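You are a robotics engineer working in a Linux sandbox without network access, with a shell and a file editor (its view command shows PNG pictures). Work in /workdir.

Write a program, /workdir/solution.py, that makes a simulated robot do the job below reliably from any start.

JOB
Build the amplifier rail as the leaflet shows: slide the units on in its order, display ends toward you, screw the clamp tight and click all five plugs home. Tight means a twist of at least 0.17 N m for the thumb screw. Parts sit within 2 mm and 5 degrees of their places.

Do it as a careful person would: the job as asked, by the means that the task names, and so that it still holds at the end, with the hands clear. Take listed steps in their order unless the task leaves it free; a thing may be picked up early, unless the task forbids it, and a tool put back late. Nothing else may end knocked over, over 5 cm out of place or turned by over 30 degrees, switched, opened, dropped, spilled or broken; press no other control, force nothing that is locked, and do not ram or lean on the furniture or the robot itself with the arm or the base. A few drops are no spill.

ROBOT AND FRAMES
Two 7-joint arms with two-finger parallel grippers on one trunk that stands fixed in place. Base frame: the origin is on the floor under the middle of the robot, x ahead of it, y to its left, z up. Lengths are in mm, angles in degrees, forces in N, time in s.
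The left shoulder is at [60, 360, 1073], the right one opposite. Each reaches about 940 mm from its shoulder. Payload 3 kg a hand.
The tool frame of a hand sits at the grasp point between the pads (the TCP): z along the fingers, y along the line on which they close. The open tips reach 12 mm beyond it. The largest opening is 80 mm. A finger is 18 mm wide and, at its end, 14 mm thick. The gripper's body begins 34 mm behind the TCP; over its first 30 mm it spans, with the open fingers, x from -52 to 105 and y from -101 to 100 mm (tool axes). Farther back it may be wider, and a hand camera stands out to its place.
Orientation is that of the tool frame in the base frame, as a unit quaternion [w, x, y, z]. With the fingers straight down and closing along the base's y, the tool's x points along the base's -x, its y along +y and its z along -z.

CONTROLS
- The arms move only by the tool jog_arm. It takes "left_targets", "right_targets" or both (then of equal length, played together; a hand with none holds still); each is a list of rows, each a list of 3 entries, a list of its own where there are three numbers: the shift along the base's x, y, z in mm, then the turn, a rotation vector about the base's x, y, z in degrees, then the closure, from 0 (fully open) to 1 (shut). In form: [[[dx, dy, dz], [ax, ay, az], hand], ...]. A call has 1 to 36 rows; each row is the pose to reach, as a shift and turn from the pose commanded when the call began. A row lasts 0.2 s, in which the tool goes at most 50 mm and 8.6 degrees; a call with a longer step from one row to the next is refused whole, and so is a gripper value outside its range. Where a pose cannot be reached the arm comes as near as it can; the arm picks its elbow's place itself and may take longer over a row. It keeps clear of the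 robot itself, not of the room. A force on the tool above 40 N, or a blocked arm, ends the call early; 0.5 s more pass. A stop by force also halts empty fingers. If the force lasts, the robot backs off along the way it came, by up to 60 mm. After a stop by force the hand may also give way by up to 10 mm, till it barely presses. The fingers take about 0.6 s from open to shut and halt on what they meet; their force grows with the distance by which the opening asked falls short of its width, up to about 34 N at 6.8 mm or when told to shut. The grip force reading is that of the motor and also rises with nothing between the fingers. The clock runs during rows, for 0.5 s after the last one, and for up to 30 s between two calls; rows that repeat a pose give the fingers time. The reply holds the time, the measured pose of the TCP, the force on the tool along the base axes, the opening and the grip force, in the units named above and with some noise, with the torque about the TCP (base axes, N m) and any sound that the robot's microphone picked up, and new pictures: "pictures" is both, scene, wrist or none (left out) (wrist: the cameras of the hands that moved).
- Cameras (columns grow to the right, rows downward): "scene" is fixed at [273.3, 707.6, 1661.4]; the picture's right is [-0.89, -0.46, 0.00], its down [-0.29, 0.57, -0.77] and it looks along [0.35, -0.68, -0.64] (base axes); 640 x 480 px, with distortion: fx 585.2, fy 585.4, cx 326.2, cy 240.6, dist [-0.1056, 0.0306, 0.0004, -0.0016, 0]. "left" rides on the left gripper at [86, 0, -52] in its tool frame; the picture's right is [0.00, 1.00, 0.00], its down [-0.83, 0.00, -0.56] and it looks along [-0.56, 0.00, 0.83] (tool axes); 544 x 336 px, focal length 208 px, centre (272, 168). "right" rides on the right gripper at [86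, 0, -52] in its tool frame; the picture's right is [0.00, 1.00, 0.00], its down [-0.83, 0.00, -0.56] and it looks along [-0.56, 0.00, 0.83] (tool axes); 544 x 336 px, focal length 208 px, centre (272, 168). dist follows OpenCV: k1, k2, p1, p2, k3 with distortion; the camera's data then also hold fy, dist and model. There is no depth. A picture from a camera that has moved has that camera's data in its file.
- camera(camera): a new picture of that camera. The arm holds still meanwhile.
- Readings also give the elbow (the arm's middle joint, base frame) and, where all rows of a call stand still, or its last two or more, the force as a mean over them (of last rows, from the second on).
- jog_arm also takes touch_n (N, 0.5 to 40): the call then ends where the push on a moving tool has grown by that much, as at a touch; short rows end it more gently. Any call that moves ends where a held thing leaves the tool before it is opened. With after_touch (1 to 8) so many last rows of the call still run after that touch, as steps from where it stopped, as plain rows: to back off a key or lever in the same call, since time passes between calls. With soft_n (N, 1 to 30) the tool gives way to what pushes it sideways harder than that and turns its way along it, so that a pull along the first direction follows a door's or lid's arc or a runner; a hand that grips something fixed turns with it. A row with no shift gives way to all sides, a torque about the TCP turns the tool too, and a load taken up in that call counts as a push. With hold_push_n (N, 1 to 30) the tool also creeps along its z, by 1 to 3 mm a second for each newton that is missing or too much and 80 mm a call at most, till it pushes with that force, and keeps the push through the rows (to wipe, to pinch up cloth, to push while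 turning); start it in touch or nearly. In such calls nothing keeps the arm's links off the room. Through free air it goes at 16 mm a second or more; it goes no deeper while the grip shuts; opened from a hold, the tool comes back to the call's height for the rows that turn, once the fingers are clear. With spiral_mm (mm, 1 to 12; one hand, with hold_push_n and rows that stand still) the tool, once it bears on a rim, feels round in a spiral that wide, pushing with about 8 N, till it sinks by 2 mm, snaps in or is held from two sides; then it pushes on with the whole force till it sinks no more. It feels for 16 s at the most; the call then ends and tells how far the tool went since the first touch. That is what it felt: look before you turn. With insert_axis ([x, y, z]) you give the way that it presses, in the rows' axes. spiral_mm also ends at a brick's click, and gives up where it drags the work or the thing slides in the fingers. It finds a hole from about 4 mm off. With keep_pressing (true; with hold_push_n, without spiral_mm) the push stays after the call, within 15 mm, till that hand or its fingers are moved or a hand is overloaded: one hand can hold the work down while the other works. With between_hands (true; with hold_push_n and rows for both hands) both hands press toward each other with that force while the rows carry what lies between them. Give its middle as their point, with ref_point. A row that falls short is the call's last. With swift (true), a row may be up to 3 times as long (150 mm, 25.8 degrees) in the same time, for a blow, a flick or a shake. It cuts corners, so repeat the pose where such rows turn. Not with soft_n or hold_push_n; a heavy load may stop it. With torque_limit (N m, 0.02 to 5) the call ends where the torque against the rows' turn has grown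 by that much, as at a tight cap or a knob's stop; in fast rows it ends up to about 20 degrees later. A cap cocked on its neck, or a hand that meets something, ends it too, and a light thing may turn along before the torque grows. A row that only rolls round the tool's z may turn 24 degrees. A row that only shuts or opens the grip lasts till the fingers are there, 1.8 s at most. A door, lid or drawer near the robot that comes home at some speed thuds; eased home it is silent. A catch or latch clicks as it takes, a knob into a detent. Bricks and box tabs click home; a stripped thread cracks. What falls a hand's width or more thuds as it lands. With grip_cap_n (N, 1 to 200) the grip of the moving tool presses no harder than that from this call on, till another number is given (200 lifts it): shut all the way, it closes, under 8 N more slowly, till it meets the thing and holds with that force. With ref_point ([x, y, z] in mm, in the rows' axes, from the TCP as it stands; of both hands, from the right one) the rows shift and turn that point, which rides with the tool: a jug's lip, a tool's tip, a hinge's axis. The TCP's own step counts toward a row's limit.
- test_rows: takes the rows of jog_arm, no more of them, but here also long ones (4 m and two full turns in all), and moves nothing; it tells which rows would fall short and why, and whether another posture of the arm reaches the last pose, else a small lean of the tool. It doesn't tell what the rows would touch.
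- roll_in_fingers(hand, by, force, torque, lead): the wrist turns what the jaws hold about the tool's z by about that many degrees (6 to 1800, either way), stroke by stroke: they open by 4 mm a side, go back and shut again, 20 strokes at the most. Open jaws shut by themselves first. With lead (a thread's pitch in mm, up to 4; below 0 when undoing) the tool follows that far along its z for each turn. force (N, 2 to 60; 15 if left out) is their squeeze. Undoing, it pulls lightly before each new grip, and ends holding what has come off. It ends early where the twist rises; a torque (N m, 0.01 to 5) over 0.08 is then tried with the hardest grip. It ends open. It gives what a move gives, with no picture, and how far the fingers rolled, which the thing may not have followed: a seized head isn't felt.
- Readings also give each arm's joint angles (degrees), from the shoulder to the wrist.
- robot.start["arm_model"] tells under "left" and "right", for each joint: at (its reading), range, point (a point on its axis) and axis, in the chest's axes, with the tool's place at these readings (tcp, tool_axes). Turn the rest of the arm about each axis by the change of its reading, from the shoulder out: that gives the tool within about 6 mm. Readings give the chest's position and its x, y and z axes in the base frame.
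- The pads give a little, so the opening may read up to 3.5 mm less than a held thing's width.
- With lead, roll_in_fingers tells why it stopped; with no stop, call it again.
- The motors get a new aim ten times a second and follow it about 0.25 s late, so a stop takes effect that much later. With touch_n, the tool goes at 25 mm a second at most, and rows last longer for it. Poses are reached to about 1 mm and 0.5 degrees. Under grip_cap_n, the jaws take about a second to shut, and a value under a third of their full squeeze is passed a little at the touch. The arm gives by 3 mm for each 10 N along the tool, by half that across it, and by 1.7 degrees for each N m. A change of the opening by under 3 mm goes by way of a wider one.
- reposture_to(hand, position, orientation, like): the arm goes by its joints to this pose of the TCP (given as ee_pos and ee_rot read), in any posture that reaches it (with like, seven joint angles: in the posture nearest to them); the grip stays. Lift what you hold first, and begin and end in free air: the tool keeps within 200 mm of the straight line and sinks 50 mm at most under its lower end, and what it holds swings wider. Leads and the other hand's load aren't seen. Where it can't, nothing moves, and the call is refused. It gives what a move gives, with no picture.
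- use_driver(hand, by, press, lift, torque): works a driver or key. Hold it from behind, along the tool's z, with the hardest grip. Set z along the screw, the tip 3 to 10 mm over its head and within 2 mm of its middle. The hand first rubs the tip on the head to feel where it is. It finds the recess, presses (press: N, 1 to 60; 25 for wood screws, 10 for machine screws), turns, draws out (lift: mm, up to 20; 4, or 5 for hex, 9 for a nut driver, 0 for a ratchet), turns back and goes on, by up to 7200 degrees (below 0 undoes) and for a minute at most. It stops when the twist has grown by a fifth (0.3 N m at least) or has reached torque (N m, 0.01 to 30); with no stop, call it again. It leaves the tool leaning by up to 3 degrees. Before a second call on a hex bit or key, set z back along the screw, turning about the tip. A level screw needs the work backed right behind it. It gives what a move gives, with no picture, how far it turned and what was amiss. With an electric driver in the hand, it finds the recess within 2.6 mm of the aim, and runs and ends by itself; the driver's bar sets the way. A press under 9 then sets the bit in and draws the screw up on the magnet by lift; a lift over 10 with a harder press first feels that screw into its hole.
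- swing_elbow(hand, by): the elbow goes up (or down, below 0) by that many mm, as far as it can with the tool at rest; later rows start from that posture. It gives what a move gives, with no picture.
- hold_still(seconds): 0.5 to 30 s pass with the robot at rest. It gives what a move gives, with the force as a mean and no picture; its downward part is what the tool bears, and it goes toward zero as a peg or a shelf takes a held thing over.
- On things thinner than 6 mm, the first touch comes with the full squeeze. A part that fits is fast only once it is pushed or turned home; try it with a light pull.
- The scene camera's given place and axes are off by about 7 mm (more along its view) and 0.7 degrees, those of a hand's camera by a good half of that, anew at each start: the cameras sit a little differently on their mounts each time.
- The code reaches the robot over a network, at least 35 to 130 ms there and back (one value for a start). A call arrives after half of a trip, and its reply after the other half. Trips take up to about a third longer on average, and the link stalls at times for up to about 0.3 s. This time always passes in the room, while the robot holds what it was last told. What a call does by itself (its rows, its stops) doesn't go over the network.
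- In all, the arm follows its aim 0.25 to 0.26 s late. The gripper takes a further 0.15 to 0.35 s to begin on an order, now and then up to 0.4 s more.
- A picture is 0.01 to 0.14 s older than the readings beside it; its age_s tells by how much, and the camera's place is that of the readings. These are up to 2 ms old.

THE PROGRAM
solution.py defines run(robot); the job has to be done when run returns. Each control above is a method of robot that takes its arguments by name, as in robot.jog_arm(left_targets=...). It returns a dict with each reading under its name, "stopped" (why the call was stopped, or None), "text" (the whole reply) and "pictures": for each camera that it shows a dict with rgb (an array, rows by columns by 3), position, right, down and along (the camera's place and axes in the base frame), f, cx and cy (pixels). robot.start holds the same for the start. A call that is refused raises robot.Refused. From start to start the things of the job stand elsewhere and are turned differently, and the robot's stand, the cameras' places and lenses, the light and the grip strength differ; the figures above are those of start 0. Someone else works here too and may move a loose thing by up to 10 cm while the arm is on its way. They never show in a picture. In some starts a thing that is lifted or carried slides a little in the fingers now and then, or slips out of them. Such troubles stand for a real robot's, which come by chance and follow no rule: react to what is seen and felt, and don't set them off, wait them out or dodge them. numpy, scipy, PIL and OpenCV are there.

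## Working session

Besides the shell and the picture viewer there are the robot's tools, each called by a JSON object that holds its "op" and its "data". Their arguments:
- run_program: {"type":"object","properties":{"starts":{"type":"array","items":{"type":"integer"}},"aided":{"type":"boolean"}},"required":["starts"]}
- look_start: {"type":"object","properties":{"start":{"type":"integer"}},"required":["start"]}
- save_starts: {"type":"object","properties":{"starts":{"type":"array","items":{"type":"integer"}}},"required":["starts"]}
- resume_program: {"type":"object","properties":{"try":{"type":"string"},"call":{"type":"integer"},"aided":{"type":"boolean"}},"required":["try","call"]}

Start 0 reads:
clock: 0.0
left_ee_pos: [571.9, 23.9, 1061.5]
left_ee_rot: [0.0, 0.0, 1.0, 0.0]
left_contact_force: [-0.2, 0.0, -0.3]
left_wrist_torque: [-0.02, -0.01, 0.0]
left_grip_width: 80.0
left_grasp_force: 0.1
left_joint angles: [27.8, 11.5, 5.8, 105.0, -1.3, 63.5, 34.1]
left_elbow: [182.7, 285.5, 1366.9]
right_ee_pos: [468.5, -412.8, 1014.5]
right_ee_rot: [0.0, 0.0, 1.0, 0.0]
right_contact_force: [-0.6, -0.2, 0.8]
right_wrist_torque: [0.02, 0.02, 0.02]
right_grip_width: 80.4
right_grasp_force: 0.1
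right_joint angles: [-8.0, -19.3, 0.7, 148.3, 0.3, 51.1, -7.6]
right_elbow: [32.5, -353.1, 1397.2]
chest position: [0.0, -0.1, 1072.9]
chest axes: [[1.0, 0.0, 0.0], [0.0, 1.0, 0.0], [0.0, 0.0, 1.0]]
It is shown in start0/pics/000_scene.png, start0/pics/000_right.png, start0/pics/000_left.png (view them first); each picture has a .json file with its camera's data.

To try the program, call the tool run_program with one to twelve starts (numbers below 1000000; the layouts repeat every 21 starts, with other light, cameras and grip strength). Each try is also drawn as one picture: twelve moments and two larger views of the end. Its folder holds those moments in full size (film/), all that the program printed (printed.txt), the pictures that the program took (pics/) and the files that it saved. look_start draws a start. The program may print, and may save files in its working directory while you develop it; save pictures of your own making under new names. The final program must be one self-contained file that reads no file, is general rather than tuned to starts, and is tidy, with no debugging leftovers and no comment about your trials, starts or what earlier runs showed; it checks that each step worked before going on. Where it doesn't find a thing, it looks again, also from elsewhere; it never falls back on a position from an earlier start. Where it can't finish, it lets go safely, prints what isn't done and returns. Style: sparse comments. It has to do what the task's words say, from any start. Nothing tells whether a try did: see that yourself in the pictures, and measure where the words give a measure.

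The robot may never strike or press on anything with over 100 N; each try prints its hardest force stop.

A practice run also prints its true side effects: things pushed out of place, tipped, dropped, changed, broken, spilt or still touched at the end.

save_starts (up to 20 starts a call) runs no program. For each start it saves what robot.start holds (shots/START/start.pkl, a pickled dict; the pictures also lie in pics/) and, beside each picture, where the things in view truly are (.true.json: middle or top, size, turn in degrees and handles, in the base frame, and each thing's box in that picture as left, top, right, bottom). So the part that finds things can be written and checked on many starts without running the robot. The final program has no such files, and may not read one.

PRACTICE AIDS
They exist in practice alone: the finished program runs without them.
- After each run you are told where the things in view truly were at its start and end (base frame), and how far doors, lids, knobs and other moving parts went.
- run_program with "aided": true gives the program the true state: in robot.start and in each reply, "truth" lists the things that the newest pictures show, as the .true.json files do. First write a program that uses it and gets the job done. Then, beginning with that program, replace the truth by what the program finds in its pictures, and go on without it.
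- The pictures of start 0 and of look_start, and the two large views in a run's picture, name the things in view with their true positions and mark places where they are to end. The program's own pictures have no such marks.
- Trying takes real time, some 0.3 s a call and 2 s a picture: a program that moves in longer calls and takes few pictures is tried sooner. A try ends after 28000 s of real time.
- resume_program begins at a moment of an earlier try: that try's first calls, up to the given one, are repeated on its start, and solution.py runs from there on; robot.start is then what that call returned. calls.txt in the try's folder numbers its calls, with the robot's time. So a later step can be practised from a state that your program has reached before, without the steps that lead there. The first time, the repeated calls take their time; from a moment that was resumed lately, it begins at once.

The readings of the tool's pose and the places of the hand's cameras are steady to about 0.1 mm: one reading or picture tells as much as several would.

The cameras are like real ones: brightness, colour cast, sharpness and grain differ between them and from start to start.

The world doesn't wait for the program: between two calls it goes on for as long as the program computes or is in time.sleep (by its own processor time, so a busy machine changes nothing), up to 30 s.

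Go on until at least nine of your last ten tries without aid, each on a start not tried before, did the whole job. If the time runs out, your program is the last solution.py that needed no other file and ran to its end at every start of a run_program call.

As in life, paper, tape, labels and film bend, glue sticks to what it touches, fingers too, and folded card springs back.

```bash
cd /workdir; ls -laR . | head -50; cat start0/pics/*.json; nproc; free -g; python3 -V; python3 -c "import cv2, numpy, scipy; print(cv2.__version__, numpy.__version__, scipy.__version__)"
```

```text
.:
total 16
drwxr-xr-x  4 agent agent 4096 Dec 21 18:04 .
drwxr-xr-x 22 root  root  4096 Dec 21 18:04 ..
drwxr-xr-x  2 agent agent 4096 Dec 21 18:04 pics
drwxr-xr-x  3 agent agent 4096 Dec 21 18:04 start0

./pics:
total 8
drwxr-xr-x 2 agent agent 4096 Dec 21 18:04 .
drwxr-xr-x 4 agent agent 4096 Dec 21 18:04 ..

./start0:
total 12
drwxr-xr-x 3 agent agent 4096 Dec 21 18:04 .
drwxr-xr-x 4 agent agent 4096 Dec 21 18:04 ..
drwxr-xr-x 2 agent agent 4096 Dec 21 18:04 pics

./start0/pics:
total 876
drwxr-xr-x 2 agent agent   4096 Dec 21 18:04 .
drwxr-xr-x 3 agent agent   4096 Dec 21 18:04 ..
-rw-r--r-- 1 agent agent    190 Jan  1  1970 000_left.json
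-rw-r--r-- 1 agent agent 238208 Jan  1  1970 000_left.png
-rw-r--r-- 1 agent agent    194 Jan  1  1970 000_right.json
-rw-r--r-- 1 agent agent 242588 Jan  1  1970 000_right.png
-rw-r--r-- 1 agent agent    275 Jan  1  1970 000_scene.json
-rw-r--r-- 1 agent agent 387092 Jan  1  1970 000_scene.png
{"position": [485.5, 24.0, 1113.6], "right": [0.0006, 1.0, 0.0021], "down": [0.827, -0.0016, 0.5622], "along": [0.5622, 0.0014, -0.827], "f": 208.1, "cx": 272.0, "cy": 168.0, "age_s": 0.048}{"position": [381.9, -413.1, 1066.4], "right": [0.0005, 1.0, 0.0022], "down": [0.8272, -0.0017, 0.5618], "along": [0.5618, 0.0015, -0.8272], "f": 208.1, "cx": 272.0, "cy": 168.0, "age_s": 0.044}{"position": [273.3, 707.6, 1661.4], "right": [-0.8904, -0.4552, 0.0], "down": [-0.293, 0.5731, -0.7653], "along": [0.3484, -0.6815, -0.6436], "f": 585.2, "cx": 326.2, "cy": 240.6, "fy": 585.4, "dist": [-0.1056, 0.0306, 0.0004, -0.0016, 0], "model": "radial", "age_s": 0.035}2
               total        used        free      shared  buff/cache   available
Mem:               3           0           3           0           0           3
Swap:              0           0           0
Python 3.13.15
4.12.0 2.3.5 1.16.1
```

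View /workdir/start0/pics/000_scene.png

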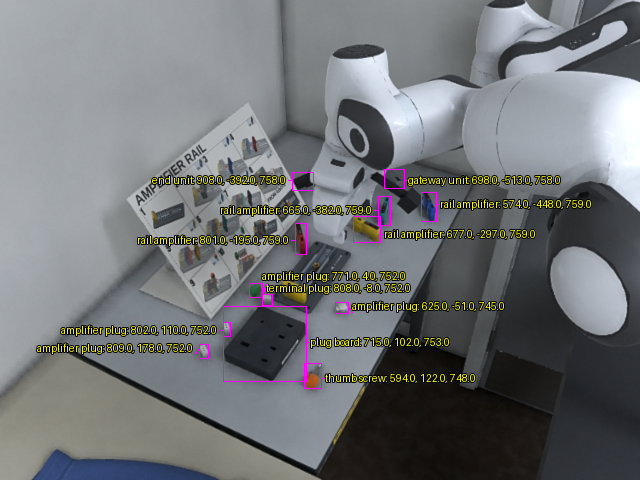

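View /workdir/start0/pics/000_right.png

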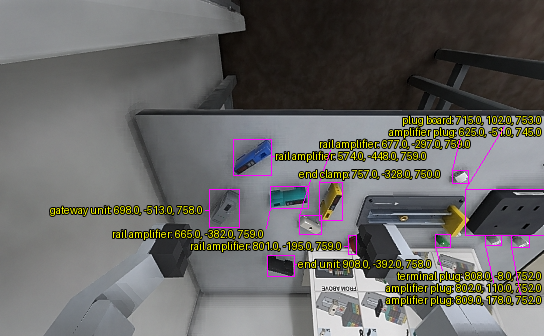

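View /workdir/start0/pics/000_left.png

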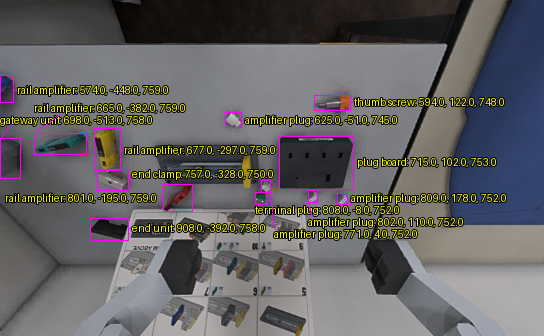

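{"op": "save_starts", "data": {"starts": [0,1,2,3,4,5,6,7,8,9,10,11,12,13,14,15,16,17,18,19]}}

```text
shots/0: start.pkl, pics/000_scene.true.json, pics/000_right.true.json, pics/000_left.true.json
shots/1: start.pkl, pics/000_scene.true.json, pics/000_right.true.json, pics/000_left.true.json
shots/2: start.pkl, pics/000_scene.true.json, pics/000_right.true.json, pics/000_left.true.json
shots/3: start.pkl, pics/000_scene.true.json, pics/000_right.true.json, pics/000_left.true.json
shots/4: start.pkl, pics/000_scene.true.json, pics/000_right.true.json, pics/000_left.true.json
shots/5: start.pkl, pics/000_scene.true.json, pics/000_right.true.json, pics/000_left.true.json
shots/6: start.pkl, pics/000_scene.true.json, pics/000_right.true.json, pics/000_left.true.json
shots/7: start.pkl, pics/000_scene.true.json, pics/000_right.true.json, pics/000_left.true.json
shots/8: start.pkl, pics/000_scene.true.json, pics/000_right.true.json, pics/000_left.true.json
shots/9: start.pkl, pics/000_scene.true.json, pics/000_right.true.json, pics/000_left.true.json
shots/10: start.pkl, pics/000_scene.true.json, pics/000_right.true.json, pics/000_left.true.json
shots/11: start.pkl, pics/000_scene.true.json, pics/000_right.true.json, pics/000_left.true.json
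shots/12: start.pkl, pics/000_scene.true.json, pics/000_right.true.json, pics/000_left.true.json
shots/13: start.pkl, pics/000_scene.true.json, pics/000_right.true.json, pics/000_left.true.json
shots/14: start.pkl, pics/000_scene.true.json, pics/000_right.true.json, pics/000_left.true.json
shots/15: start.pkl, pics/000_scene.true.json, pics/000_right.true.json, pics/000_left.true.json
shots/16: start.pkl, pics/000_scene.true.json, pics/000_right.true.json, pics/000_left.true.json
shots/17: start.pkl, pics/000_scene.true.json, pics/000_right.true.json, pics/000_left.true.json
shots/18: start.pkl, pics/000_scene.true.json, pics/000_right.true.json, pics/000_left.true.json
shots/19: start.pkl, pics/000_scene.true.json, pics/000_right.true.json, pics/000_left.true.json
```

```bash
cd /workdir; ls -R shots | head -40; cat shots/0/pics/*scene.true.json
```

```text
shots:
0
1
10
11
12
13
14
15
16
17
18
19
2
3
4
5
6
7
8
9

shots/0:
pics
start.pkl

shots/0/pics:
000_left.json
000_left.png
000_left.true.json
000_right.json
000_right.png
000_right.true.json
000_scene.json
000_scene.png
000_scene.true.json

shots/1:
pics
start.pkl
{"time_s": 0.0, "things": [{"name": "gateway unit", "centre": [698.0, -513.0, 758.0], "size": [24.0, 72.0, 36.0], "yaw": 56.0, "tilt": 0, "foot_top_z": [740.0, 776.0], "box": [384, 169, 404, 188]}, {"name": "rail amplifier", "centre": [574.0, -448.0, 759.0], "size": [12.0, 72.0, 38.0], "yaw": 37.0, "tilt": 0, "foot_top_z": [740.0, 778.0], "box": [421, 192, 436, 221]}, {"name": "rail amplifier", "centre": [801.0, -195.0, 759.0], "size": [12.0, 72.0, 38.0], "yaw": 39.0, "tilt": 0, "foot_top_z": [740.0, 778.0], "box": [295, 223, 306, 254]}, {"name": "rail amplifier", "centre": [677.0, -297.0, 759.0], "size": [12.0, 72.0, 38.0], "yaw": -104.0, "tilt": 0, "foot_top_z":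 [740.0, 778.0], "box": [353, 216, 380, 242]}, {"name": "rail amplifier", "centre": [665.0, -382.0, 759.0], "size": [12.0, 72.0, 38.0], "yaw": -168.0, "tilt": 0, "foot_top_z": [740.0, 778.0], "box": [378, 196, 390, 225]}, {"name": "end unit", "centre": [908.0, -392.0, 758.0], "size": [12.0, 72.0, 36.0], "yaw": -25.0, "tilt": 0, "foot_top_z": [740.0, 776.0], "box": [292, 172, 313, 190]}, {"name": "end clamp", "centre": [757.0, -328.0, 750.0], "size": [18.0, 50.0, 20.0], "yaw": -36.0, "tilt": 0, "foot_top_z": [740.0, 760.0]}, {"name": "terminal plug", "centre": [808.0, -8.0, 752.0], "size": [12.0, 24.0, 24.0], "yaw": -25.0, "tilt": 0, "foot_top_z": [740.0, 764.0], "box": [249, 283, 262, 297]}, {"name": "amplifier plug", "centre": [802.0, 110.0, 752.0], "size": [10.0, 18.0, 24.0], "yaw": 46.0, "tilt": 0, "foot_top_z": [740.0, 764.0], "box": [223, 322, 230, 336]}, {"name": "amplifier plug", "centre": [625.0, -51.0, 745.0], "size": [10.0, 18.0, 24.0], "yaw": 47.0, "tilt": 90, "foot_top_z": [740.0, 750.0], "box": [335, 302, 348, 313]}, {"name": "amplifier plug", "centre": [771.0, 4.0, 752.0], "size": [10.0, 18.0, 24.0], "yaw": 133.0, "tilt": 0, "foot_top_z": [740.0, 764.0], "box": [262, 294, 272, 305]}, {"name": "amplifier plug", "centre": [809.0, 178.0, 752.0], "size": [10.0, 18.0, 24.0], "yaw": -121.0, "tilt": 0, "foot_top_z": [740.0, 764.0], "box": [199, 344, 208, 358]}, {"name": "thumb screw", "centre": [594.0, 122.0, 748.0], "size": [24.0, 24.0, 58.0], "yaw": -175.0, "tilt": 78, "foot_top_z": [728.0, 769.0], "box": [304, 363, 321, 388]}, {"name": "plug board", "centre": [715.0, 102.0, 753.0], "size": [136.0, 110.0, 26.0], "yaw": -90.0, "tilt": 0, "foot_top_z": [740.0, 766.0], "box": [223, 306, 306, 381]}]}
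```

```bash
cd /workdir; python3 -c "
import pickle,json
s=pickle.load(open('shots/0/start.pkl','rb'))
for k,v in s.items():
    if k=='pictures':
        for c,p in v.items(): print(c,{a:(b if a!='rgb' else b.shape) for a,b in p.items()})
    else: print(k,':',v)
for i in range(20):
    print('---',i)
    seen={}
    for c in ['scene','left','right']:
        for t in json.load(open(f'shots/{i}/pics/000_{c}.true.json'))['things']:
            seen[(t['name'],tuple(t['centre']))]=t
    for k,t in sorted(seen.items()): print('  ',t['name'],t['centre'],t['size'],t['yaw'],t['tilt'],t['foot_top_z'], {a:b for a,b in t.items() if a not in ('name','centre','size','yaw','tilt','foot_top_z','box')})
"
```

```text
stopped : None
text : clock: 0.0
left_ee_pos: [571.9, 23.9, 1061.5]
left_ee_rot: [0.0, 0.0, 1.0, 0.0]
left_contact_force: [-0.2, 0.0, -0.3]
left_wrist_torque: [-0.02, -0.01, 0.0]
left_grip_width: 80.0
left_grasp_force: 0.1
left_joint angles: [27.8, 11.5, 5.8, 105.0, -1.3, 63.5, 34.1]
left_elbow: [182.7, 285.5, 1366.9]
right_ee_pos: [468.5, -412.8, 1014.5]
right_ee_rot: [0.0, 0.0, 1.0, 0.0]
right_contact_force: [-0.6, -0.2, 0.8]
right_wrist_torque: [0.02, 0.02, 0.02]
right_grip_width: 80.4
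right_grasp_force: 0.1
right_joint angles: [-8.0, -19.3, 0.7, 148.3, 0.3, 51.1, -7.6]
right_elbow: [32.5, -353.1, 1397.2]
chest position: [0.0, -0.1, 1072.9]
chest axes: [[1.0, 0.0, 0.0], [0.0, 1.0, 0.0], [0.0, 0.0, 1.0]]
clock : 0.0
left_ee_pos : [571.9, 23.9, 1061.5]
left_ee_rot : [0.0, 0.0, 1.0, 0.0]
left_contact_force : [-0.2, 0.0, -0.3]
left_wrist_torque : [-0.02, -0.01, 0.0]
left_grip_width : 80.0
left_grasp_force : 0.1
left_joint angles : [27.8, 11.5, 5.8, 105.0, -1.3, 63.5, 34.1]
left_elbow : [182.7, 285.5, 1366.9]
right_ee_pos : [468.5, -412.8, 1014.5]
right_ee_rot : [0.0, 0.0, 1.0, 0.0]
right_contact_force : [-0.6, -0.2, 0.8]
right_wrist_torque : [0.02, 0.02, 0.02]
right_grip_width : 80.4
right_grasp_force : 0.1
right_joint angles : [-8.0, -19.3, 0.7, 148.3, 0.3, 51.1, -7.6]
right_elbow : [32.5, -353.1, 1397.2]
chest position : [0.0, -0.1, 1072.9]
chest axes : [[1.0, 0.0, 0.0], [0.0, 1.0, 0.0], [0.0, 0.0, 1.0]]
scene {'position': array([ 273.3,  707.6, 1661.4]), 'right': array([-0.8904, -0.4552,  0.    ]), 'down': array([-0.293 ,  0.5731, -0.7653]), 'along': array([ 0.3484, -0.6815, -0.6436]), 'f': 585.2, 'cx': 326.2, 'cy': 240.6, 'fy': 585.4, 'dist': array([-0.1056,  0.0306,  0.0004, -0.0016,  0.    ]), 'model': 'radial', 'age_s': 0.035, 'rgb': (480, 640, 3)}
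right {'position': array([ 381.9, -413.1, 1066.4]), 'right': array([5.0e-04, 1.0e+00, 2.2e-03]), 'down': array([ 0.8272, -0.0017,  0.5618]), 'along': array([ 0.5618,  0.0015, -0.8272]), 'f': 208.1, 'cx': 272.0, 'cy': 168.0, 'age_s': 0.044, 'rgb': (336, 544, 3)}
left {'position': array([ 485.5,   24. , 1113.6]), 'right': array([6.0e-04, 1.0e+00, 2.1e-03]), 'down': array([ 0.827 , -0.0016,  0.5622]), 'along': array([ 0.5622,  0.0014, -0.827 ]), 'f': 208.1, 'cx': 272.0, 'cy': 168.0, 'age_s': 0.048, 'rgb': (336, 544, 3)}
arm_model : {'left': {'at': [27.85, 11.53, 5.83, 105.04, -1.3, 63.49, 34.14], 'range': [[-164.0, 164.0], [-99.0, 99.0], [-164.0, 164.0], [6.0, 174.0], [-164.0, 164.0], [-33.0, 179.0], [-209.0, 119.0]], 'point': [[60.0, 360.0, 0.0], [60.0, 360.0, 0.0], [115.9, 330.5, 309.6], [183.1, 285.5, 293.2], [499.0, 73.5, 195.6], [499.0, 73.5, 195.6], [571.8, 24.1, 88.6]], 'axis': [[0.0, 0.0, -1.0], [0.4671, 0.8842, 0.0], [-0.1768, 0.0934, -0.9798], [0.5527, 0.8331, -0.0203], [-0.7406, 0.5022, 0.4463], [0.5613, 0.8276, 0.0], [-0.0001, 0.0, 1.0]], 'slides': [False, False, False, False, False, False, False], 'tcp': [571.8, 24.1, -11.4], 'tool_axes': [[-1.0, 0.0, -0.0001], [0.0, 1.0, 0.0], [0.0001, 0.0, -1.0]]}, 'right': {'at': [-8.02, -19.32, 0.66, 148.26, 0.28, 51.07, -7.57], 'range': [[-164.0, 164.0], [-99.0, 99.0], [-164.0, 164.0], [6.0, 174.0], [-164.0, 164.0], [-33.0, 179.0], [-209.0, 119.0]], 'point': [[60.0, -360.0, 0.0], [60.0, -360.0, 0.0], [-43.5, -345.4, 298.2], [33.7, -355.3, 325.5], [381.2, -401.1, 148.4], [381.2, -401.1, 148.4], [468.4, -412.7, 41.4]], 'axis': [[0.0, 0.0, 1.0], [0.1395, 0.9902, 0.0], [-0.3277, 0.0462, 0.9437], [0.1287, 0.9917, -0.0038], [0.7711, -0.1025, -0.6284], [0.1318, 0.9913, 0.0], [-0.0001, 0.0, -1.0]], 'slides': [False, False, False,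 False, False, False, False], 'tcp': [468.4, -412.7, -58.6], 'tool_axes': [[-1.0, 0.0, 0.0001], [0.0, 1.0, 0.0], [-0.0001, 0.0, -1.0]]}}
--- 0
   amplifier plug [625.0, -51.0, 745.0] [10.0, 18.0, 24.0] 47.0 90 [740.0, 750.0] {}
   amplifier plug [771.0, 4.0, 752.0] [10.0, 18.0, 24.0] 133.0 0 [740.0, 764.0] {}
   amplifier plug [802.0, 110.0, 752.0] [10.0, 18.0, 24.0] 46.0 0 [740.0, 764.0] {}
   amplifier plug [809.0, 178.0, 752.0] [10.0, 18.0, 24.0] -121.0 0 [740.0, 764.0] {}
   end clamp [757.0, -328.0, 750.0] [18.0, 50.0, 20.0] -36.0 0 [740.0, 760.0] {}
   end unit [908.0, -392.0, 758.0] [12.0, 72.0, 36.0] -25.0 0 [740.0, 776.0] {}
   gateway unit [698.0, -513.0, 758.0] [24.0, 72.0, 36.0] 56.0 0 [740.0, 776.0] {}
   plug board [715.0, 102.0, 753.0] [136.0, 110.0, 26.0] -90.0 0 [740.0, 766.0] {}
   rail amplifier [574.0, -448.0, 759.0] [12.0, 72.0, 38.0] 37.0 0 [740.0, 778.0] {}
   rail amplifier [665.0, -382.0, 759.0] [12.0, 72.0, 38.0] -168.0 0 [740.0, 778.0] {}
   rail amplifier [677.0, -297.0, 759.0] [12.0, 72.0, 38.0] -104.0 0 [740.0, 778.0] {}
   rail amplifier [801.0, -195.0, 759.0] [12.0, 72.0, 38.0] 39.0 0 [740.0, 778.0] {}
   terminal plug [808.0, -8.0, 752.0] [12.0, 24.0, 24.0] -25.0 0 [740.0, 764.0] {}
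   thumb screw [594.0, 122.0, 748.0] [24.0, 24.0, 58.0] -175.0 78 [728.0, 769.0] {}
--- 1
   amplifier plug [582.0, -95.0, 752.0] [10.0, 18.0, 24.0] -150.0 0 [740.0, 764.0] {}
   amplifier plug [674.0, 200.0, 752.0] [10.0, 18.0, 24.0] 8.0 0 [740.0, 764.0] {}
   amplifier plug [762.0, -127.0, 758.0] [10.0, 18.0, 24.0] -150.0 0 [746.0, 770.0] {}
   amplifier plug [806.0, -114.0, 752.0] [10.0, 18.0, 24.0] 81.0 0 [740.0, 764.0] {}
   end clamp [821.0, -500.0, 750.0] [18.0, 50.0, 20.0] -17.0 0 [740.0, 760.0] {}
   end unit [696.0, -449.0, 758.0] [12.0, 72.0, 36.0] 166.0 0 [740.0, 776.0] {}
   gateway unit [569.0, -199.0, 758.0] [24.0, 72.0, 36.0] 172.0 0 [740.0, 776.0] {}
   plug board [715.0, 102.0, 753.0] [136.0, 110.0, 26.0] -90.0 0 [740.0, 766.0] {}
   rail amplifier [636.0, -125.0, 759.0] [12.0, 72.0, 38.0] -149.0 0 [740.0, 778.0] {}
   rail amplifier [657.0, -219.0, 759.0] [12.0, 72.0, 38.0] 46.0 0 [740.0, 778.0] {}
   rail amplifier [687.0, -368.0, 759.0] [12.0, 72.0, 38.0] 121.0 0 [740.0, 778.0] {}
   rail amplifier [705.0, -299.0, 759.0] [12.0, 72.0, 38.0] 66.0 0 [740.0, 778.0] {}
   terminal plug [818.0, 31.0, 752.0] [12.0, 24.0, 24.0] -88.0 0 [740.0, 764.0] {}
   thumb screw [587.0, 162.0, 748.0] [24.0, 24.0, 58.0] -74.0 78 [728.0, 769.0] {}
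--- 2
   amplifier plug [663.0, -21.0, 752.0] [10.0, 18.0, 24.0] 89.0 0 [740.0, 764.0] {}
   amplifier plug [745.0, -174.0, 758.0] [10.0, 18.0, 24.0] -71.0 0 [746.0, 770.0] {}
   amplifier plug [852.0, 74.0, 752.0] [10.0, 18.0, 24.0] -14.0 0 [740.0, 764.0] {}
   amplifier plug [860.0, -35.0, 752.0] [10.0, 18.0, 24.0] -88.0 0 [740.0, 764.0] {}Traceback (most recent call last):
  File "<string>", line 14, in <module>
    for k,t in sorted(seen.items()): print('  ',t['name'],t['centre'],t['size'],t['yaw'],t['tilt'],t['foot_top_z'], {a:b for a,b in t.items() if a not in ('name','centre','size','yaw','tilt','foot_top_z','box')})
                                                                      ~^^^^^^^^
KeyError: 'size'
```

```bash
cd /workdir; mkdir -p v; python3 -c "
import cv2,numpy as np
for c in ['scene']:
    ims=[cv2.imread(f'shots/{i}/pics/000_{c}.png') for i in range(12)]
    cv2.imwrite('v/a.png',np.vstack([np.hstack(ims[i*3:i*3+3]) for i in range(4)]))
"
```

```text
(no output)
```

View /workdir/v/a.png

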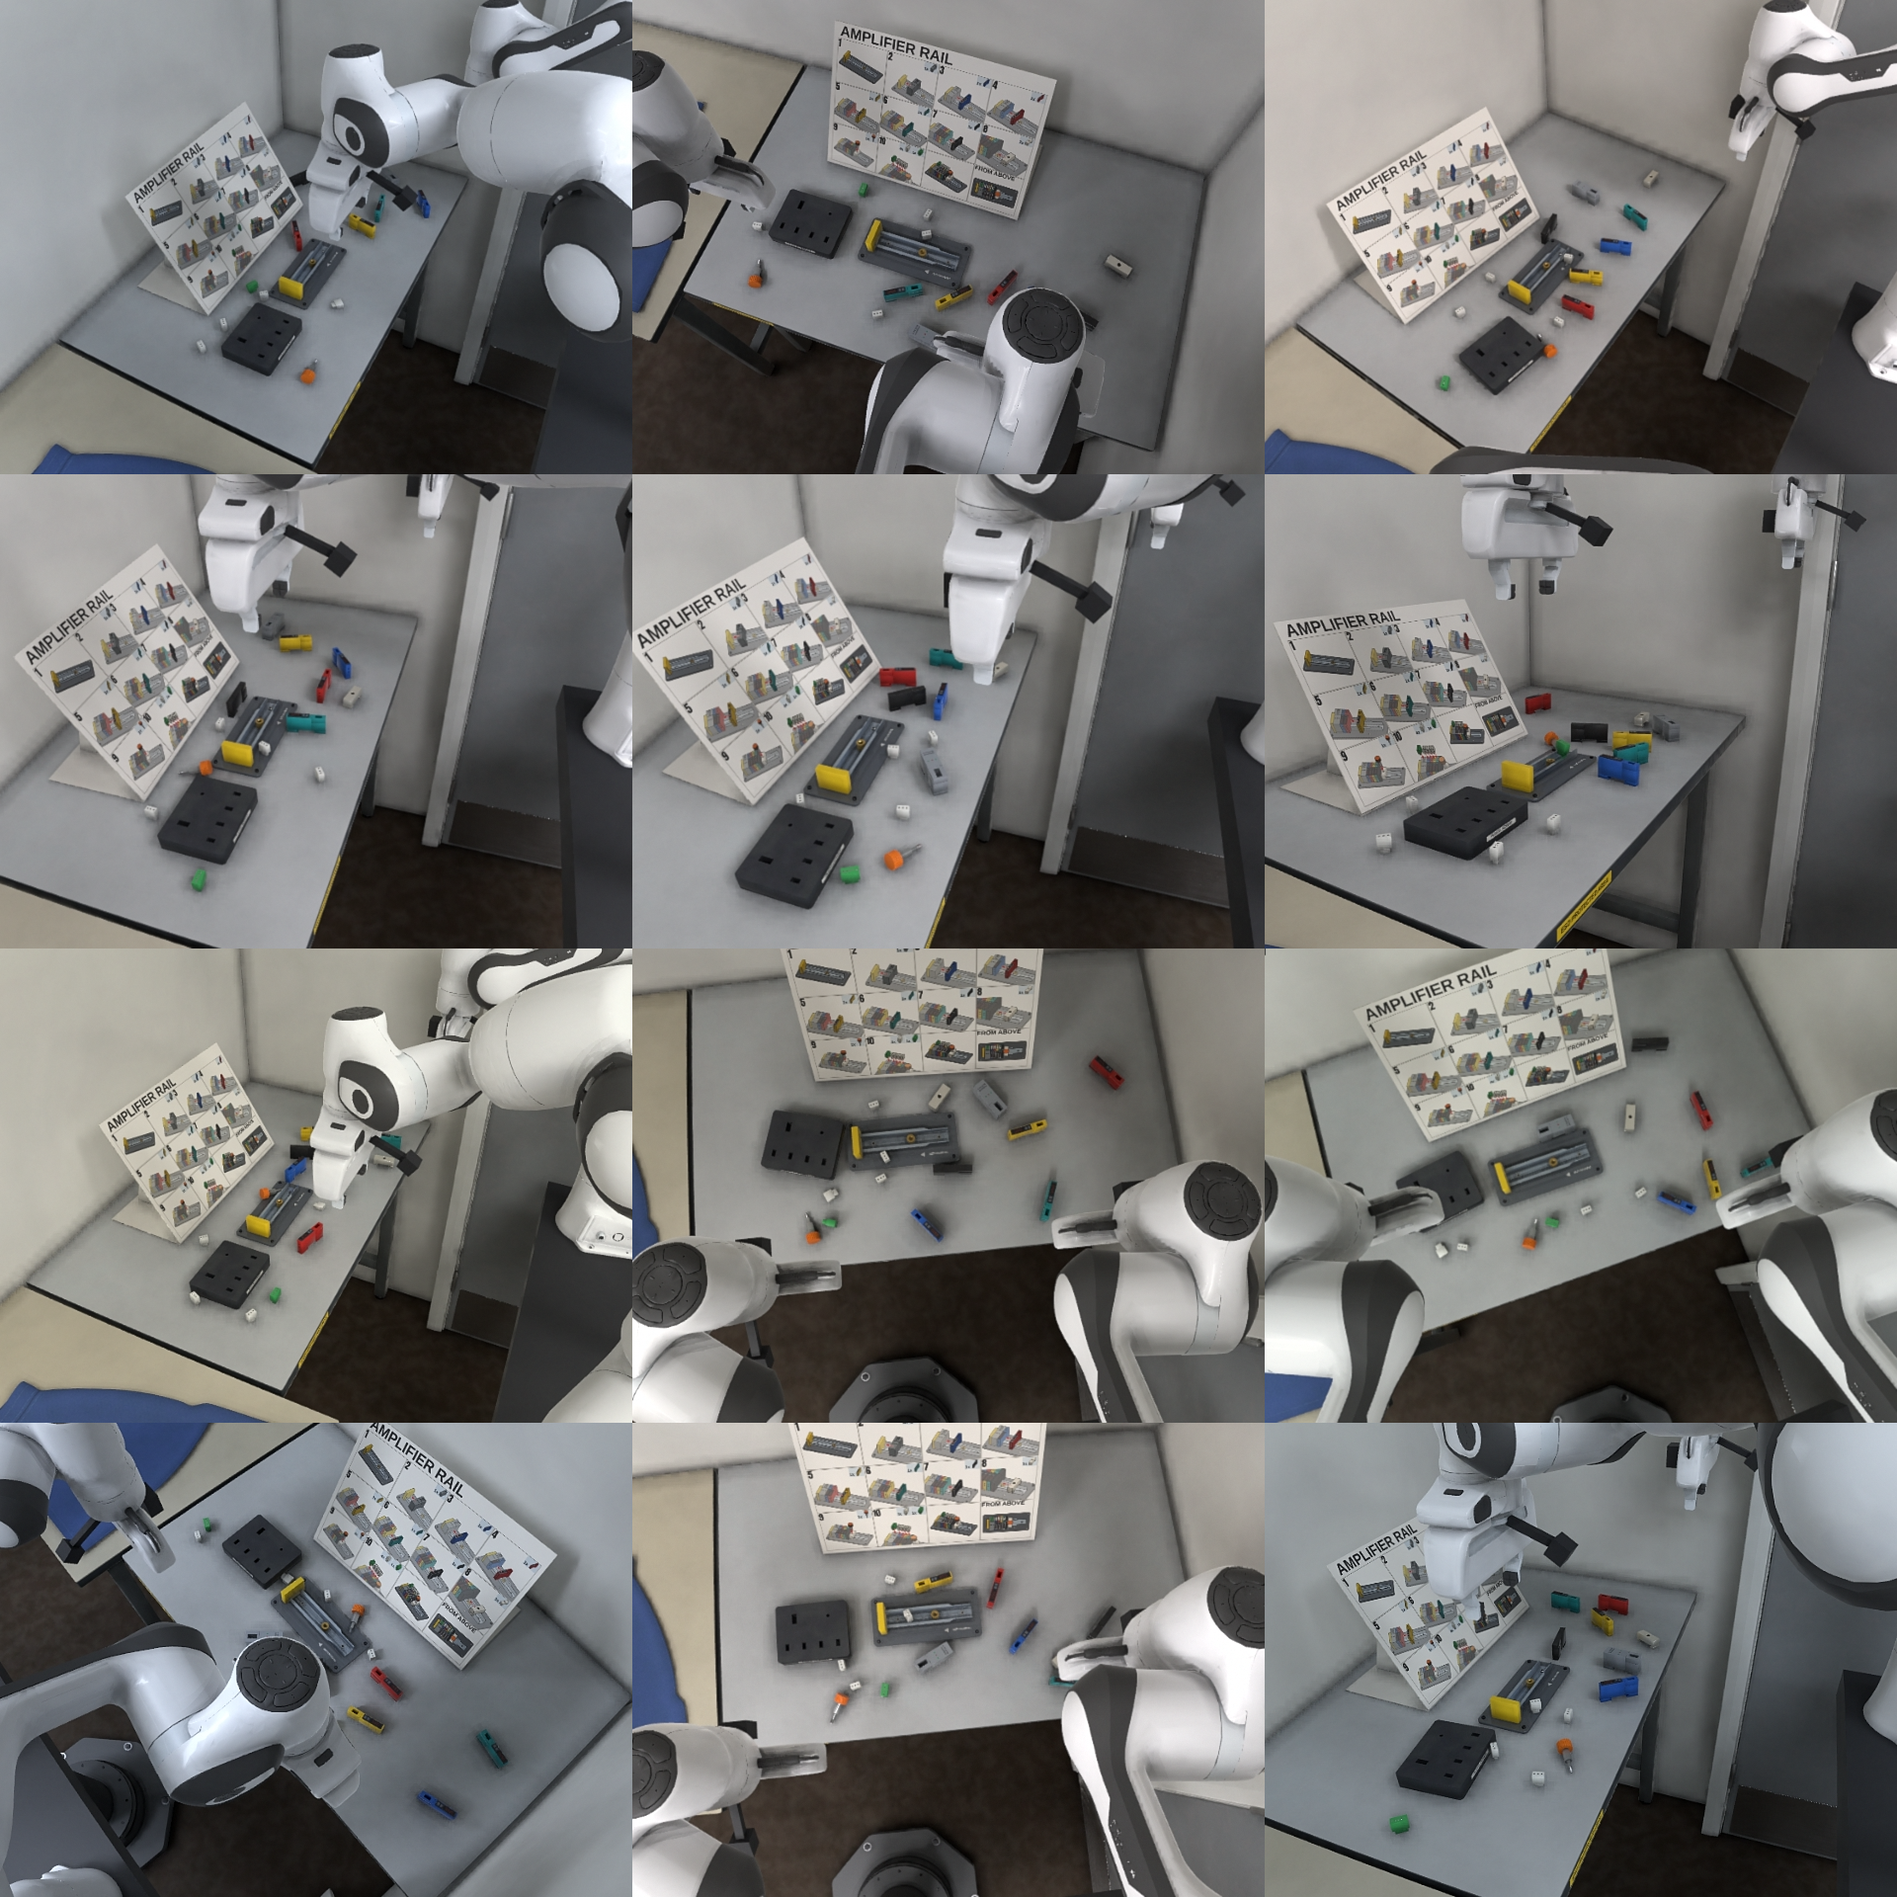

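```bash
cd /workdir; cat > truthlib.py <<'E'
import json
def truth(i):
    seen={}
    for c in ['scene','left','right']:
        for t in json.load(open(f'/workdir/shots/{i}/pics/000_{c}.true.json'))['things']:
            seen[(t['name'],tuple(t.get('centre',t.get('top',[0]))))]=t
    return [t for k,t in sorted(seen.items())]
E
python3 -c "
from truthlib import *
import pickle
ab={'amplifier plug':'p','end clamp':'CL','end unit':'END','gateway unit':'GW','plug board':'BOARD','rail amplifier':'A','terminal plug':'TP','thumb screw':'SCR'}
for i in range(20):
    s=pickle.load(open(f'shots/{i}/start.pkl','rb'))
    print('---',i,s['left_ee_pos'],s['right_ee_pos'],s['chest position'],s['left_ee_rot'],s['right_ee_rot'])
    o=[]
    for t in truth(i):
        if 'size' in t: o.append('%s(%d,%d,%d|%d%s)'%(ab.get(t['name'],t['name']),*t['centre'],t['yaw'],' T%d'%t['tilt'] if t['tilt'] else ''))
        else: o.append(str({a:b for a,b in t.items() if a!='box'}))
    print(' '.join(o))
"
```

```text
--- 0 [571.9, 23.9, 1061.5] [468.5, -412.8, 1014.5] [0.0, -0.1, 1072.9] [0.0, 0.0, 1.0, 0.0] [0.0, 0.0, 1.0, 0.0]
p(625,-51,745|47 T90) p(771,4,752|133) p(802,110,752|46) p(809,178,752|-121) CL(757,-328,750|-36) END(908,-392,758|-25) GW(698,-513,758|56) BOARD(715,102,753|-90) A(574,-448,759|37) A(665,-382,759|-168) A(677,-297,759|-104) A(801,-195,759|39) TP(808,-8,752|-25) SCR(594,122,748|-175 T78)
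--- 1 [610.1, 134.6, 1037.2] [481.2, -357.1, 1039.0] [-0.1, -0.1, 1073.0] [0.0, 0.0, 1.0, 0.0] [0.0, 0.0, 1.0, 0.0]
p(582,-95,752|-150) p(674,200,752|8) p(762,-127,758|-150) p(806,-114,752|81) CL(821,-500,750|-17) END(696,-449,758|166) GW(569,-199,758|172) BOARD(715,102,753|-90) A(636,-125,759|-149) A(657,-219,759|46) A(687,-368,759|121) A(705,-299,759|66) TP(818,31,752|-88) SCR(587,162,748|-74 T78)
--- 2 [430.7, 556.9, 1050.3] [461.0, -410.2, 1064.5] [-0.0, -0.1, 1072.9] [0.0, 0.0, 1.0, 0.0] [0.0, 0.0, 1.0, 0.0]
p(663,-21,752|89) p(745,-174,758|-71) p(852,74,752|-14) p(860,-35,752|-88) {'name': 'blue work shorts', 'centre': [723.0, 665.0, 743.0], 'corners': [[964.0, 860.0, 751.0], [485.0, 982.0, 746.0], [485.0, 348.0, 746.0], [965.0, 467.0, 747.0]], 'top_z': 758.0} CL(725,-530,750|0) END(838,-228,758|12) GW(835,-383,758|87) A(651,-74,759|97) A(674,-266,759|113) A(682,-152,759|116) A(685,-376,759|-106) TP(764,218,752|26) SCR(658,35,751|-115 T85)
--- 3 [621.8, -25.5, 1101.6] [475.3, -475.8, 1063.4] [-0.1, 0.0, 1073.1] [0.0, 0.0, 1.0, 0.0] [0.0, 0.0, 1.0, 0.0]
p(577,-85,752|-143) p(688,-114,758|-109) p(794,-156,752|0) p(807,72,752|-90) amplifier rail leaflet(941,-160,873|-88) CL(579,-313,750|168) END(794,-232,758|-179) GW(826,-518,758|-6) BOARD(715,52,753|-90) A(630,-412,759|-140) A(639,-201,759|101) A(642,-323,759|-178) A(750,-460,759|111) TP(678,162,752|-177) SCR(790,-39,748|-72 T78)
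--- 4 [528.2, -0.2, 1063.3] [361.9, -376.5, 1093.1] [-0.1, 0.0, 1073.0] [0.0, 0.0, 1.0, 0.0] [0.0, 0.0, 1.0, 0.0]
p(652,-11,752|103) p(664,-184,752|-140) p(716,-132,752|103) p(806,18,752|33) {'name': 'door', 'centre': [-1.0, -566.0, 999.0], 'handles': [[-328.0, -496.0, 1100.0]], 'moves': 'turns', 'axis': [0.0, 0.0, -1.0], 'pivot': [392.0, -542.0, 1000.0], 'now': 0.0, 'shut_open': [0.0, 100.0]} CL(606,-429,750|154) END(746,-276,758|129) GW(636,-104,758|37) BOARD(765,102,753|-90) A(645,-529,759|171) A(682,-286,759|6) A(717,-433,759|-89) A(788,-338,759|-72) TP(679,113,752|119) SCR(624,54,748|147 T78)
--- 5 [648.6, -2.0, 1060.4] [397.7, -426.6, 1094.5] [0.2, 0.0, 1073.1] [0.0, 0.0, 1.0, 0.0] [0.0, 0.0, 1.0, 0.0]
p(607,8,752|179) p(629,106,752|-166) p(764,156,752|-43) p(812,56,752|68) amplifier rail leaflet(959,-111,873|-91) CL(693,-513,750|4) END(739,-352,758|-66) GW(619,-457,758|48) BOARD(715,52,753|-90) A(607,-199,759|83) A(616,-271,759|154) A(644,-341,759|-65) A(940,-487,759|166) TP(724,-220,769|-108 T8) SCR(774,-285,748|60 T78)
--- 6 [479.7, 71.8, 1037.4] [432.0, -385.9, 1064.9] [-0.0, -0.1, 1073.0] [0.0, 0.0, 1.0, 0.0] [0.0, 0.0, 1.0, 0.0]
p(624,180,752|160) p(643,-169,745|3 T90) p(743,188,752|66) p(816,44,752|-47) CL(562,-391,750|96) END(758,-333,758|110) GW(629,-264,758|18) BOARD(715,102,753|-90) A(581,-468,759|100) A(611,-52,759|165) A(745,-258,759|-11) A(771,-423,759|-62) TP(606,117,752|178) SCR(760,-162,755|147 T78)
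--- 7 [481.6, 58.6, 1022.0] [502.3, -408.8, 1025.8] [-0.1, -0.1, 1072.9] [0.0, 0.0, 1.0, 0.0] [0.0, 0.0, 1.0, 0.0]
p(637,26,745|-91 T90) p(655,-70,752|23) p(694,-81,758|-67) p(797,-68,752|14) CL(801,-193,750|49) END(658,-203,758|175) GW(785,-287,758|124) BOARD(735,71,753|-106) A(560,-146,759|-51) A(581,-372,759|69) A(719,-350,759|-169) A(819,-521,759|130) TP(583,31,752|-16 T90) SCR(580,69,748|-78 T78)
--- 8 [676.0, 119.2, 1079.6] [553.8, -385.3, 1087.0] [0.0, -0.0, 1073.2] [0.0, 0.0, 1.0, 0.0] [0.0, 0.0, 1.0, 0.0]
p(664,-268,752|15) p(667,-160,752|2) p(678,79,752|152) p(688,122,745|-15 T90) CL(810,-301,750|66) END(941,-393,758|-17) GW(836,-158,758|2) BOARD(794,91,753|-82) A(622,-324,759|136) A(635,-504,759|-175) A(642,-404,759|82) A(776,-438,759|91) TP(666,-92,752|144) SCR(661,-51,749|-146 T78)
--- 9 [519.3, -27.2, 1039.9] [499.6, -431.2, 1045.3] [-0.1, -0.1, 1072.9] [0.0, 0.0, 1.0, 0.0] [0.0, 0.0, 1.0, 0.0]
p(657,107,752|-23) p(739,-93,745|-75 T90) p(754,-336,752|-24) p(771,-185,758|148) CL(587,-400,750|122) END(646,-310,758|143) GW(616,-177,758|48) BOARD(739,-11,753|-86) A(648,-626,759|15) A(656,-426,759|18) A(734,-399,759|2) A(797,-621,759|-11) TP(690,119,752|-27) SCR(781,-257,751|120 T86)
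--- 10 [480.0, 70.8, 1017.3] [557.2, -422.0, 1059.5] [-0.2, 0.1, 1072.9] [0.0, 0.0, 1.0, 0.0] [0.0, 0.0, 1.0, 0.0]
p(605,-22,752|-167) p(646,1,752|101) p(725,-131,762|-69 T17) p(802,-103,752|155) CL(622,-417,750|33) END(675,-497,758|46) GW(641,-171,758|26) BOARD(715,52,753|-90) A(569,-420,759|169) A(665,-344,759|46) A(765,-302,759|-113) A(788,-185,759|13) TP(591,-75,752|77) SCR(565,18,748|56 T78)
--- 11 [651.3, -17.0, 1056.1] [481.1, -437.1, 1075.2] [-0.1, 0.2, 1073.0] [0.0, 0.0, 1.0, 0.0] [0.0, 0.0, 1.0, 0.0]
p(609,-11,752|107) p(622,-165,752|-173) p(684,-166,758|127) p(701,-44,752|38) CL(560,-464,750|-122) END(726,-375,758|9) GW(583,-355,758|85) BOARD(764,-6,753|-85) A(563,-263,759|127) A(672,-491,759|51) A(674,-577,759|-96) A(784,-552,759|82) TP(755,136,752|130) SCR(587,-74,748|31 T78)
--- 12 [482.3, 51.9, 1042.7] [454.5, -385.8, 995.0] [-0.2, -0.0, 1073.0] [0.0, 0.0, 1.0, 0.0] [0.0, 0.0, 1.0, 0.0]
p(560,-234,752|-12) p(623,-239,752|48) p(632,25,752|88) p(752,149,752|113) CL(613,-173,750|-121) END(609,-522,758|84) GW(577,-93,758|3) BOARD(715,52,753|-90) A(633,-301,759|58) A(699,-413,759|85) A(722,-543,759|-77) A(868,-442,759|-3) TP(814,-54,752|-48) SCR(626,195,748|-84 T78)
--- 13 [408.2, 42.1, 1065.6] [489.2, -488.7, 1050.3] [-0.0, -0.3, 1072.9] [0.0, 0.0, 1.0, 0.0] [0.0, 0.0, 1.0, 0.0]
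p(605,-220,752|24) p(692,-277,758|48) p(736,-362,745|168 T90) p(758,-191,758|-166) CL(700,-505,750|-65) END(615,-259,758|-99) GW(584,-341,758|116) BOARD(715,2,753|-90) A(612,-630,759|-166) A(617,-436,759|176) A(799,-231,759|-18) A(838,-532,759|154) TP(571,-136,752|-66) SCR(815,71,748|-151 T78)
--- 14 [407.0, 53.2, 1058.5] [426.0, -315.7, 995.6] [0.1, -0.1, 1073.0] [0.0, 0.0, 1.0, 0.0] [0.0, 0.0, 1.0, 0.0]
p(602,185,752|-68) p(643,-23,752|-54) p(735,10,752|-128) p(835,-232,752|-62) CL(766,-294,750|25) END(776,-478,758|142) GW(632,-238,758|128) BOARD(661,118,753|-82) A(655,-461,759|137) A(672,-376,759|-87) A(702,-80,759|-148) A(800,-362,759|110) TP(748,187,746|26 T90) SCR(741,-174,754|-151 T78)
--- 15 [621.4, 101.5, 1095.9] [483.2, -384.0, 1095.8] [0.1, -0.1, 1072.9] [0.0, 0.0, 1.0, 0.0] [0.0, 0.0, 1.0, 0.0]
p(579,-140,752|-136) p(603,-189,752|-80) p(792,-73,745|-13 T90) p(812,-66,752|20) CL(802,-291,750|28) END(643,-372,758|-116) GW(718,-486,758|103) BOARD(715,52,753|-90) A(601,-310,759|91) A(616,-90,759|10) A(622,-265,759|-66) A(642,-193,759|9) TP(806,150,752|155) SCR(623,-9,748|-80 T78)
--- 16 [483.7, 36.5, 1011.3] [437.7, -345.3, 1075.8] [-0.1, 0.1, 1073.2] [0.0, 0.0, 1.0, 0.0] [0.0, 0.0, 1.0, 0.0]
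p(588,-145,752|26) p(635,-23,752|-118) p(840,97,752|-25) p(864,31,745|47 T90) CL(636,-203,750|-89) END(869,-512,758|-165) GW(776,-452,758|-66) BOARD(751,61,753|-90) A(574,-419,759|-115) A(592,-83,759|-118) A(625,-535,759|24) A(651,-280,759|160) TP(649,175,752|41) SCR(762,-341,748|-52 T78)
--- 17 [602.1, 225.9, 1023.9] [554.7, -324.9, 1090.9] [-0.2, 0.1, 1073.2] [0.0, 0.0, 1.0, 0.0] [0.0, 0.0, 1.0, 0.0]
p(629,50,752|140) p(659,179,752|89) p(777,185,752|76) p(854,73,752|-138) CL(645,-106,750|180) END(734,-501,758|-65) GW(815,-389,758|-140) BOARD(765,102,753|-90) A(614,-300,759|-104) A(704,-73,759|-30) A(723,-235,759|-79) A(733,-413,759|-31) TP(833,4,752|130) SCR(631,127,749|55 T78)
--- 18 [485.1, -1.2, 1066.4] [463.9, -475.4, 1057.3] [-0.1, -0.0, 1073.1] [0.0, 0.0, 1.0, 0.0] [0.0, 0.0, 1.0, 0.0]
p(671,12,752|75) p(689,-190,752|-57) p(755,-31,745|58 T90) p(867,15,752|160) CL(648,-460,750|-79) END(848,-388,758|-93) GW(715,-371,758|98) BOARD(765,52,753|-90) A(639,-202,759|-162) A(652,-277,759|-98) A(701,-533,759|-117) A(842,-132,759|7) TP(687,-39,752|139) SCR(857,85,748|-26 T78)
--- 19 [483.3, -40.9, 1004.1] [386.3, -362.4, 1058.2] [-0.2, -0.1, 1073.0] [0.0, 0.0, 1.0, 0.0] [0.0, 0.0, 1.0, 0.0]
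p(613,88,752|-78) p(646,-76,752|-38) p(750,80,752|-95) p(819,-160,745|-47 T90) CL(718,-518,750|-69) END(730,-346,758|69) GW(783,-608,758|124) BOARD(715,2,753|-90) A(568,-588,759|-31) A(622,-335,759|84) A(741,-431,759|-21) A(797,-463,759|13) TP(741,-95,752|-173) SCR(791,-79,748|140 T78)
```

{"op": "look_start", "data": {"start": 7}}

```text
clock: 0.0
left_ee_pos: [481.6, 58.6, 1022.0]
left_ee_rot: [0.0, 0.0, 1.0, 0.0]
left_contact_force: [0.1, -0.8, -1.0]
left_wrist_torque: [-0.02, -0.02, 0.02]
left_grip_width: 80.0
left_grasp_force: 0.0
left_joint angles: [30.3, -1.8, 5.3, 128.3, 0.2, 53.5, 35.4]
left_elbow: [119.3, 317.4, 1392.5]
right_ee_pos: [502.3, -408.8, 1025.8]
right_ee_rot: [0.0, 0.0, 1.0, 0.0]
right_contact_force: [-0.4, -0.5, -0.2]
right_wrist_torque: [0.0, 0.02, 0.0]
right_grip_width: 80.0
right_grasp_force: 0.1
right_joint angles: [-6.8, -14.4, 0.5, 141.6, 0.2, 52.8, -6.4]
right_elbow: [63.8, -357.8, 1400.6]
chest position: [-0.1, -0.1, 1072.9]
chest axes: [[1.0, 0.0, 0.0], [0.0, 1.0, 0.0], [0.0, 0.0, 1.0]]
pictures: runs/002_start7/pics/000_scene.png, runs/002_start7/pics/000_right.png, runs/002_start7/pics/000_left.png
```

View /workdir/runs/002_start7/pics/000_scene.png

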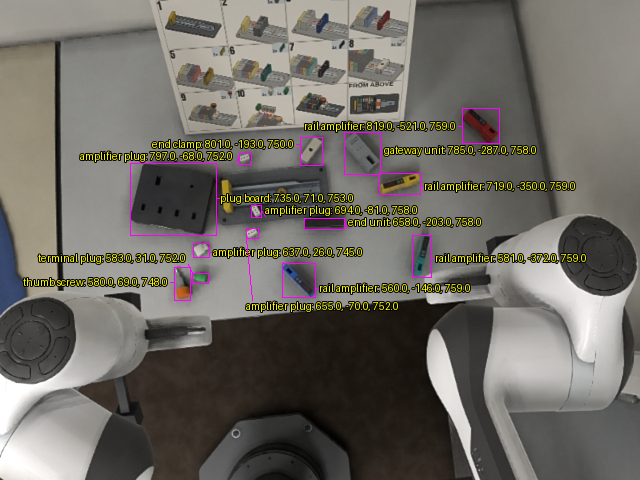

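```bash
cd /workdir; ls -R runs; python3 -c "
import cv2,numpy as np
ims=[cv2.imread(f'shots/{i}/pics/000_left.png') for i in range(12)]
cv2.imwrite('v/a.png',np.vstack([np.hstack(ims[i*3:i*3+3]) for i in range(4)]))
"
```

```text
runs:
002_start7

runs/002_start7:
pics

runs/002_start7/pics:
000_left.json
000_left.png
000_right.json
000_right.png
000_scene.json
000_scene.png
```

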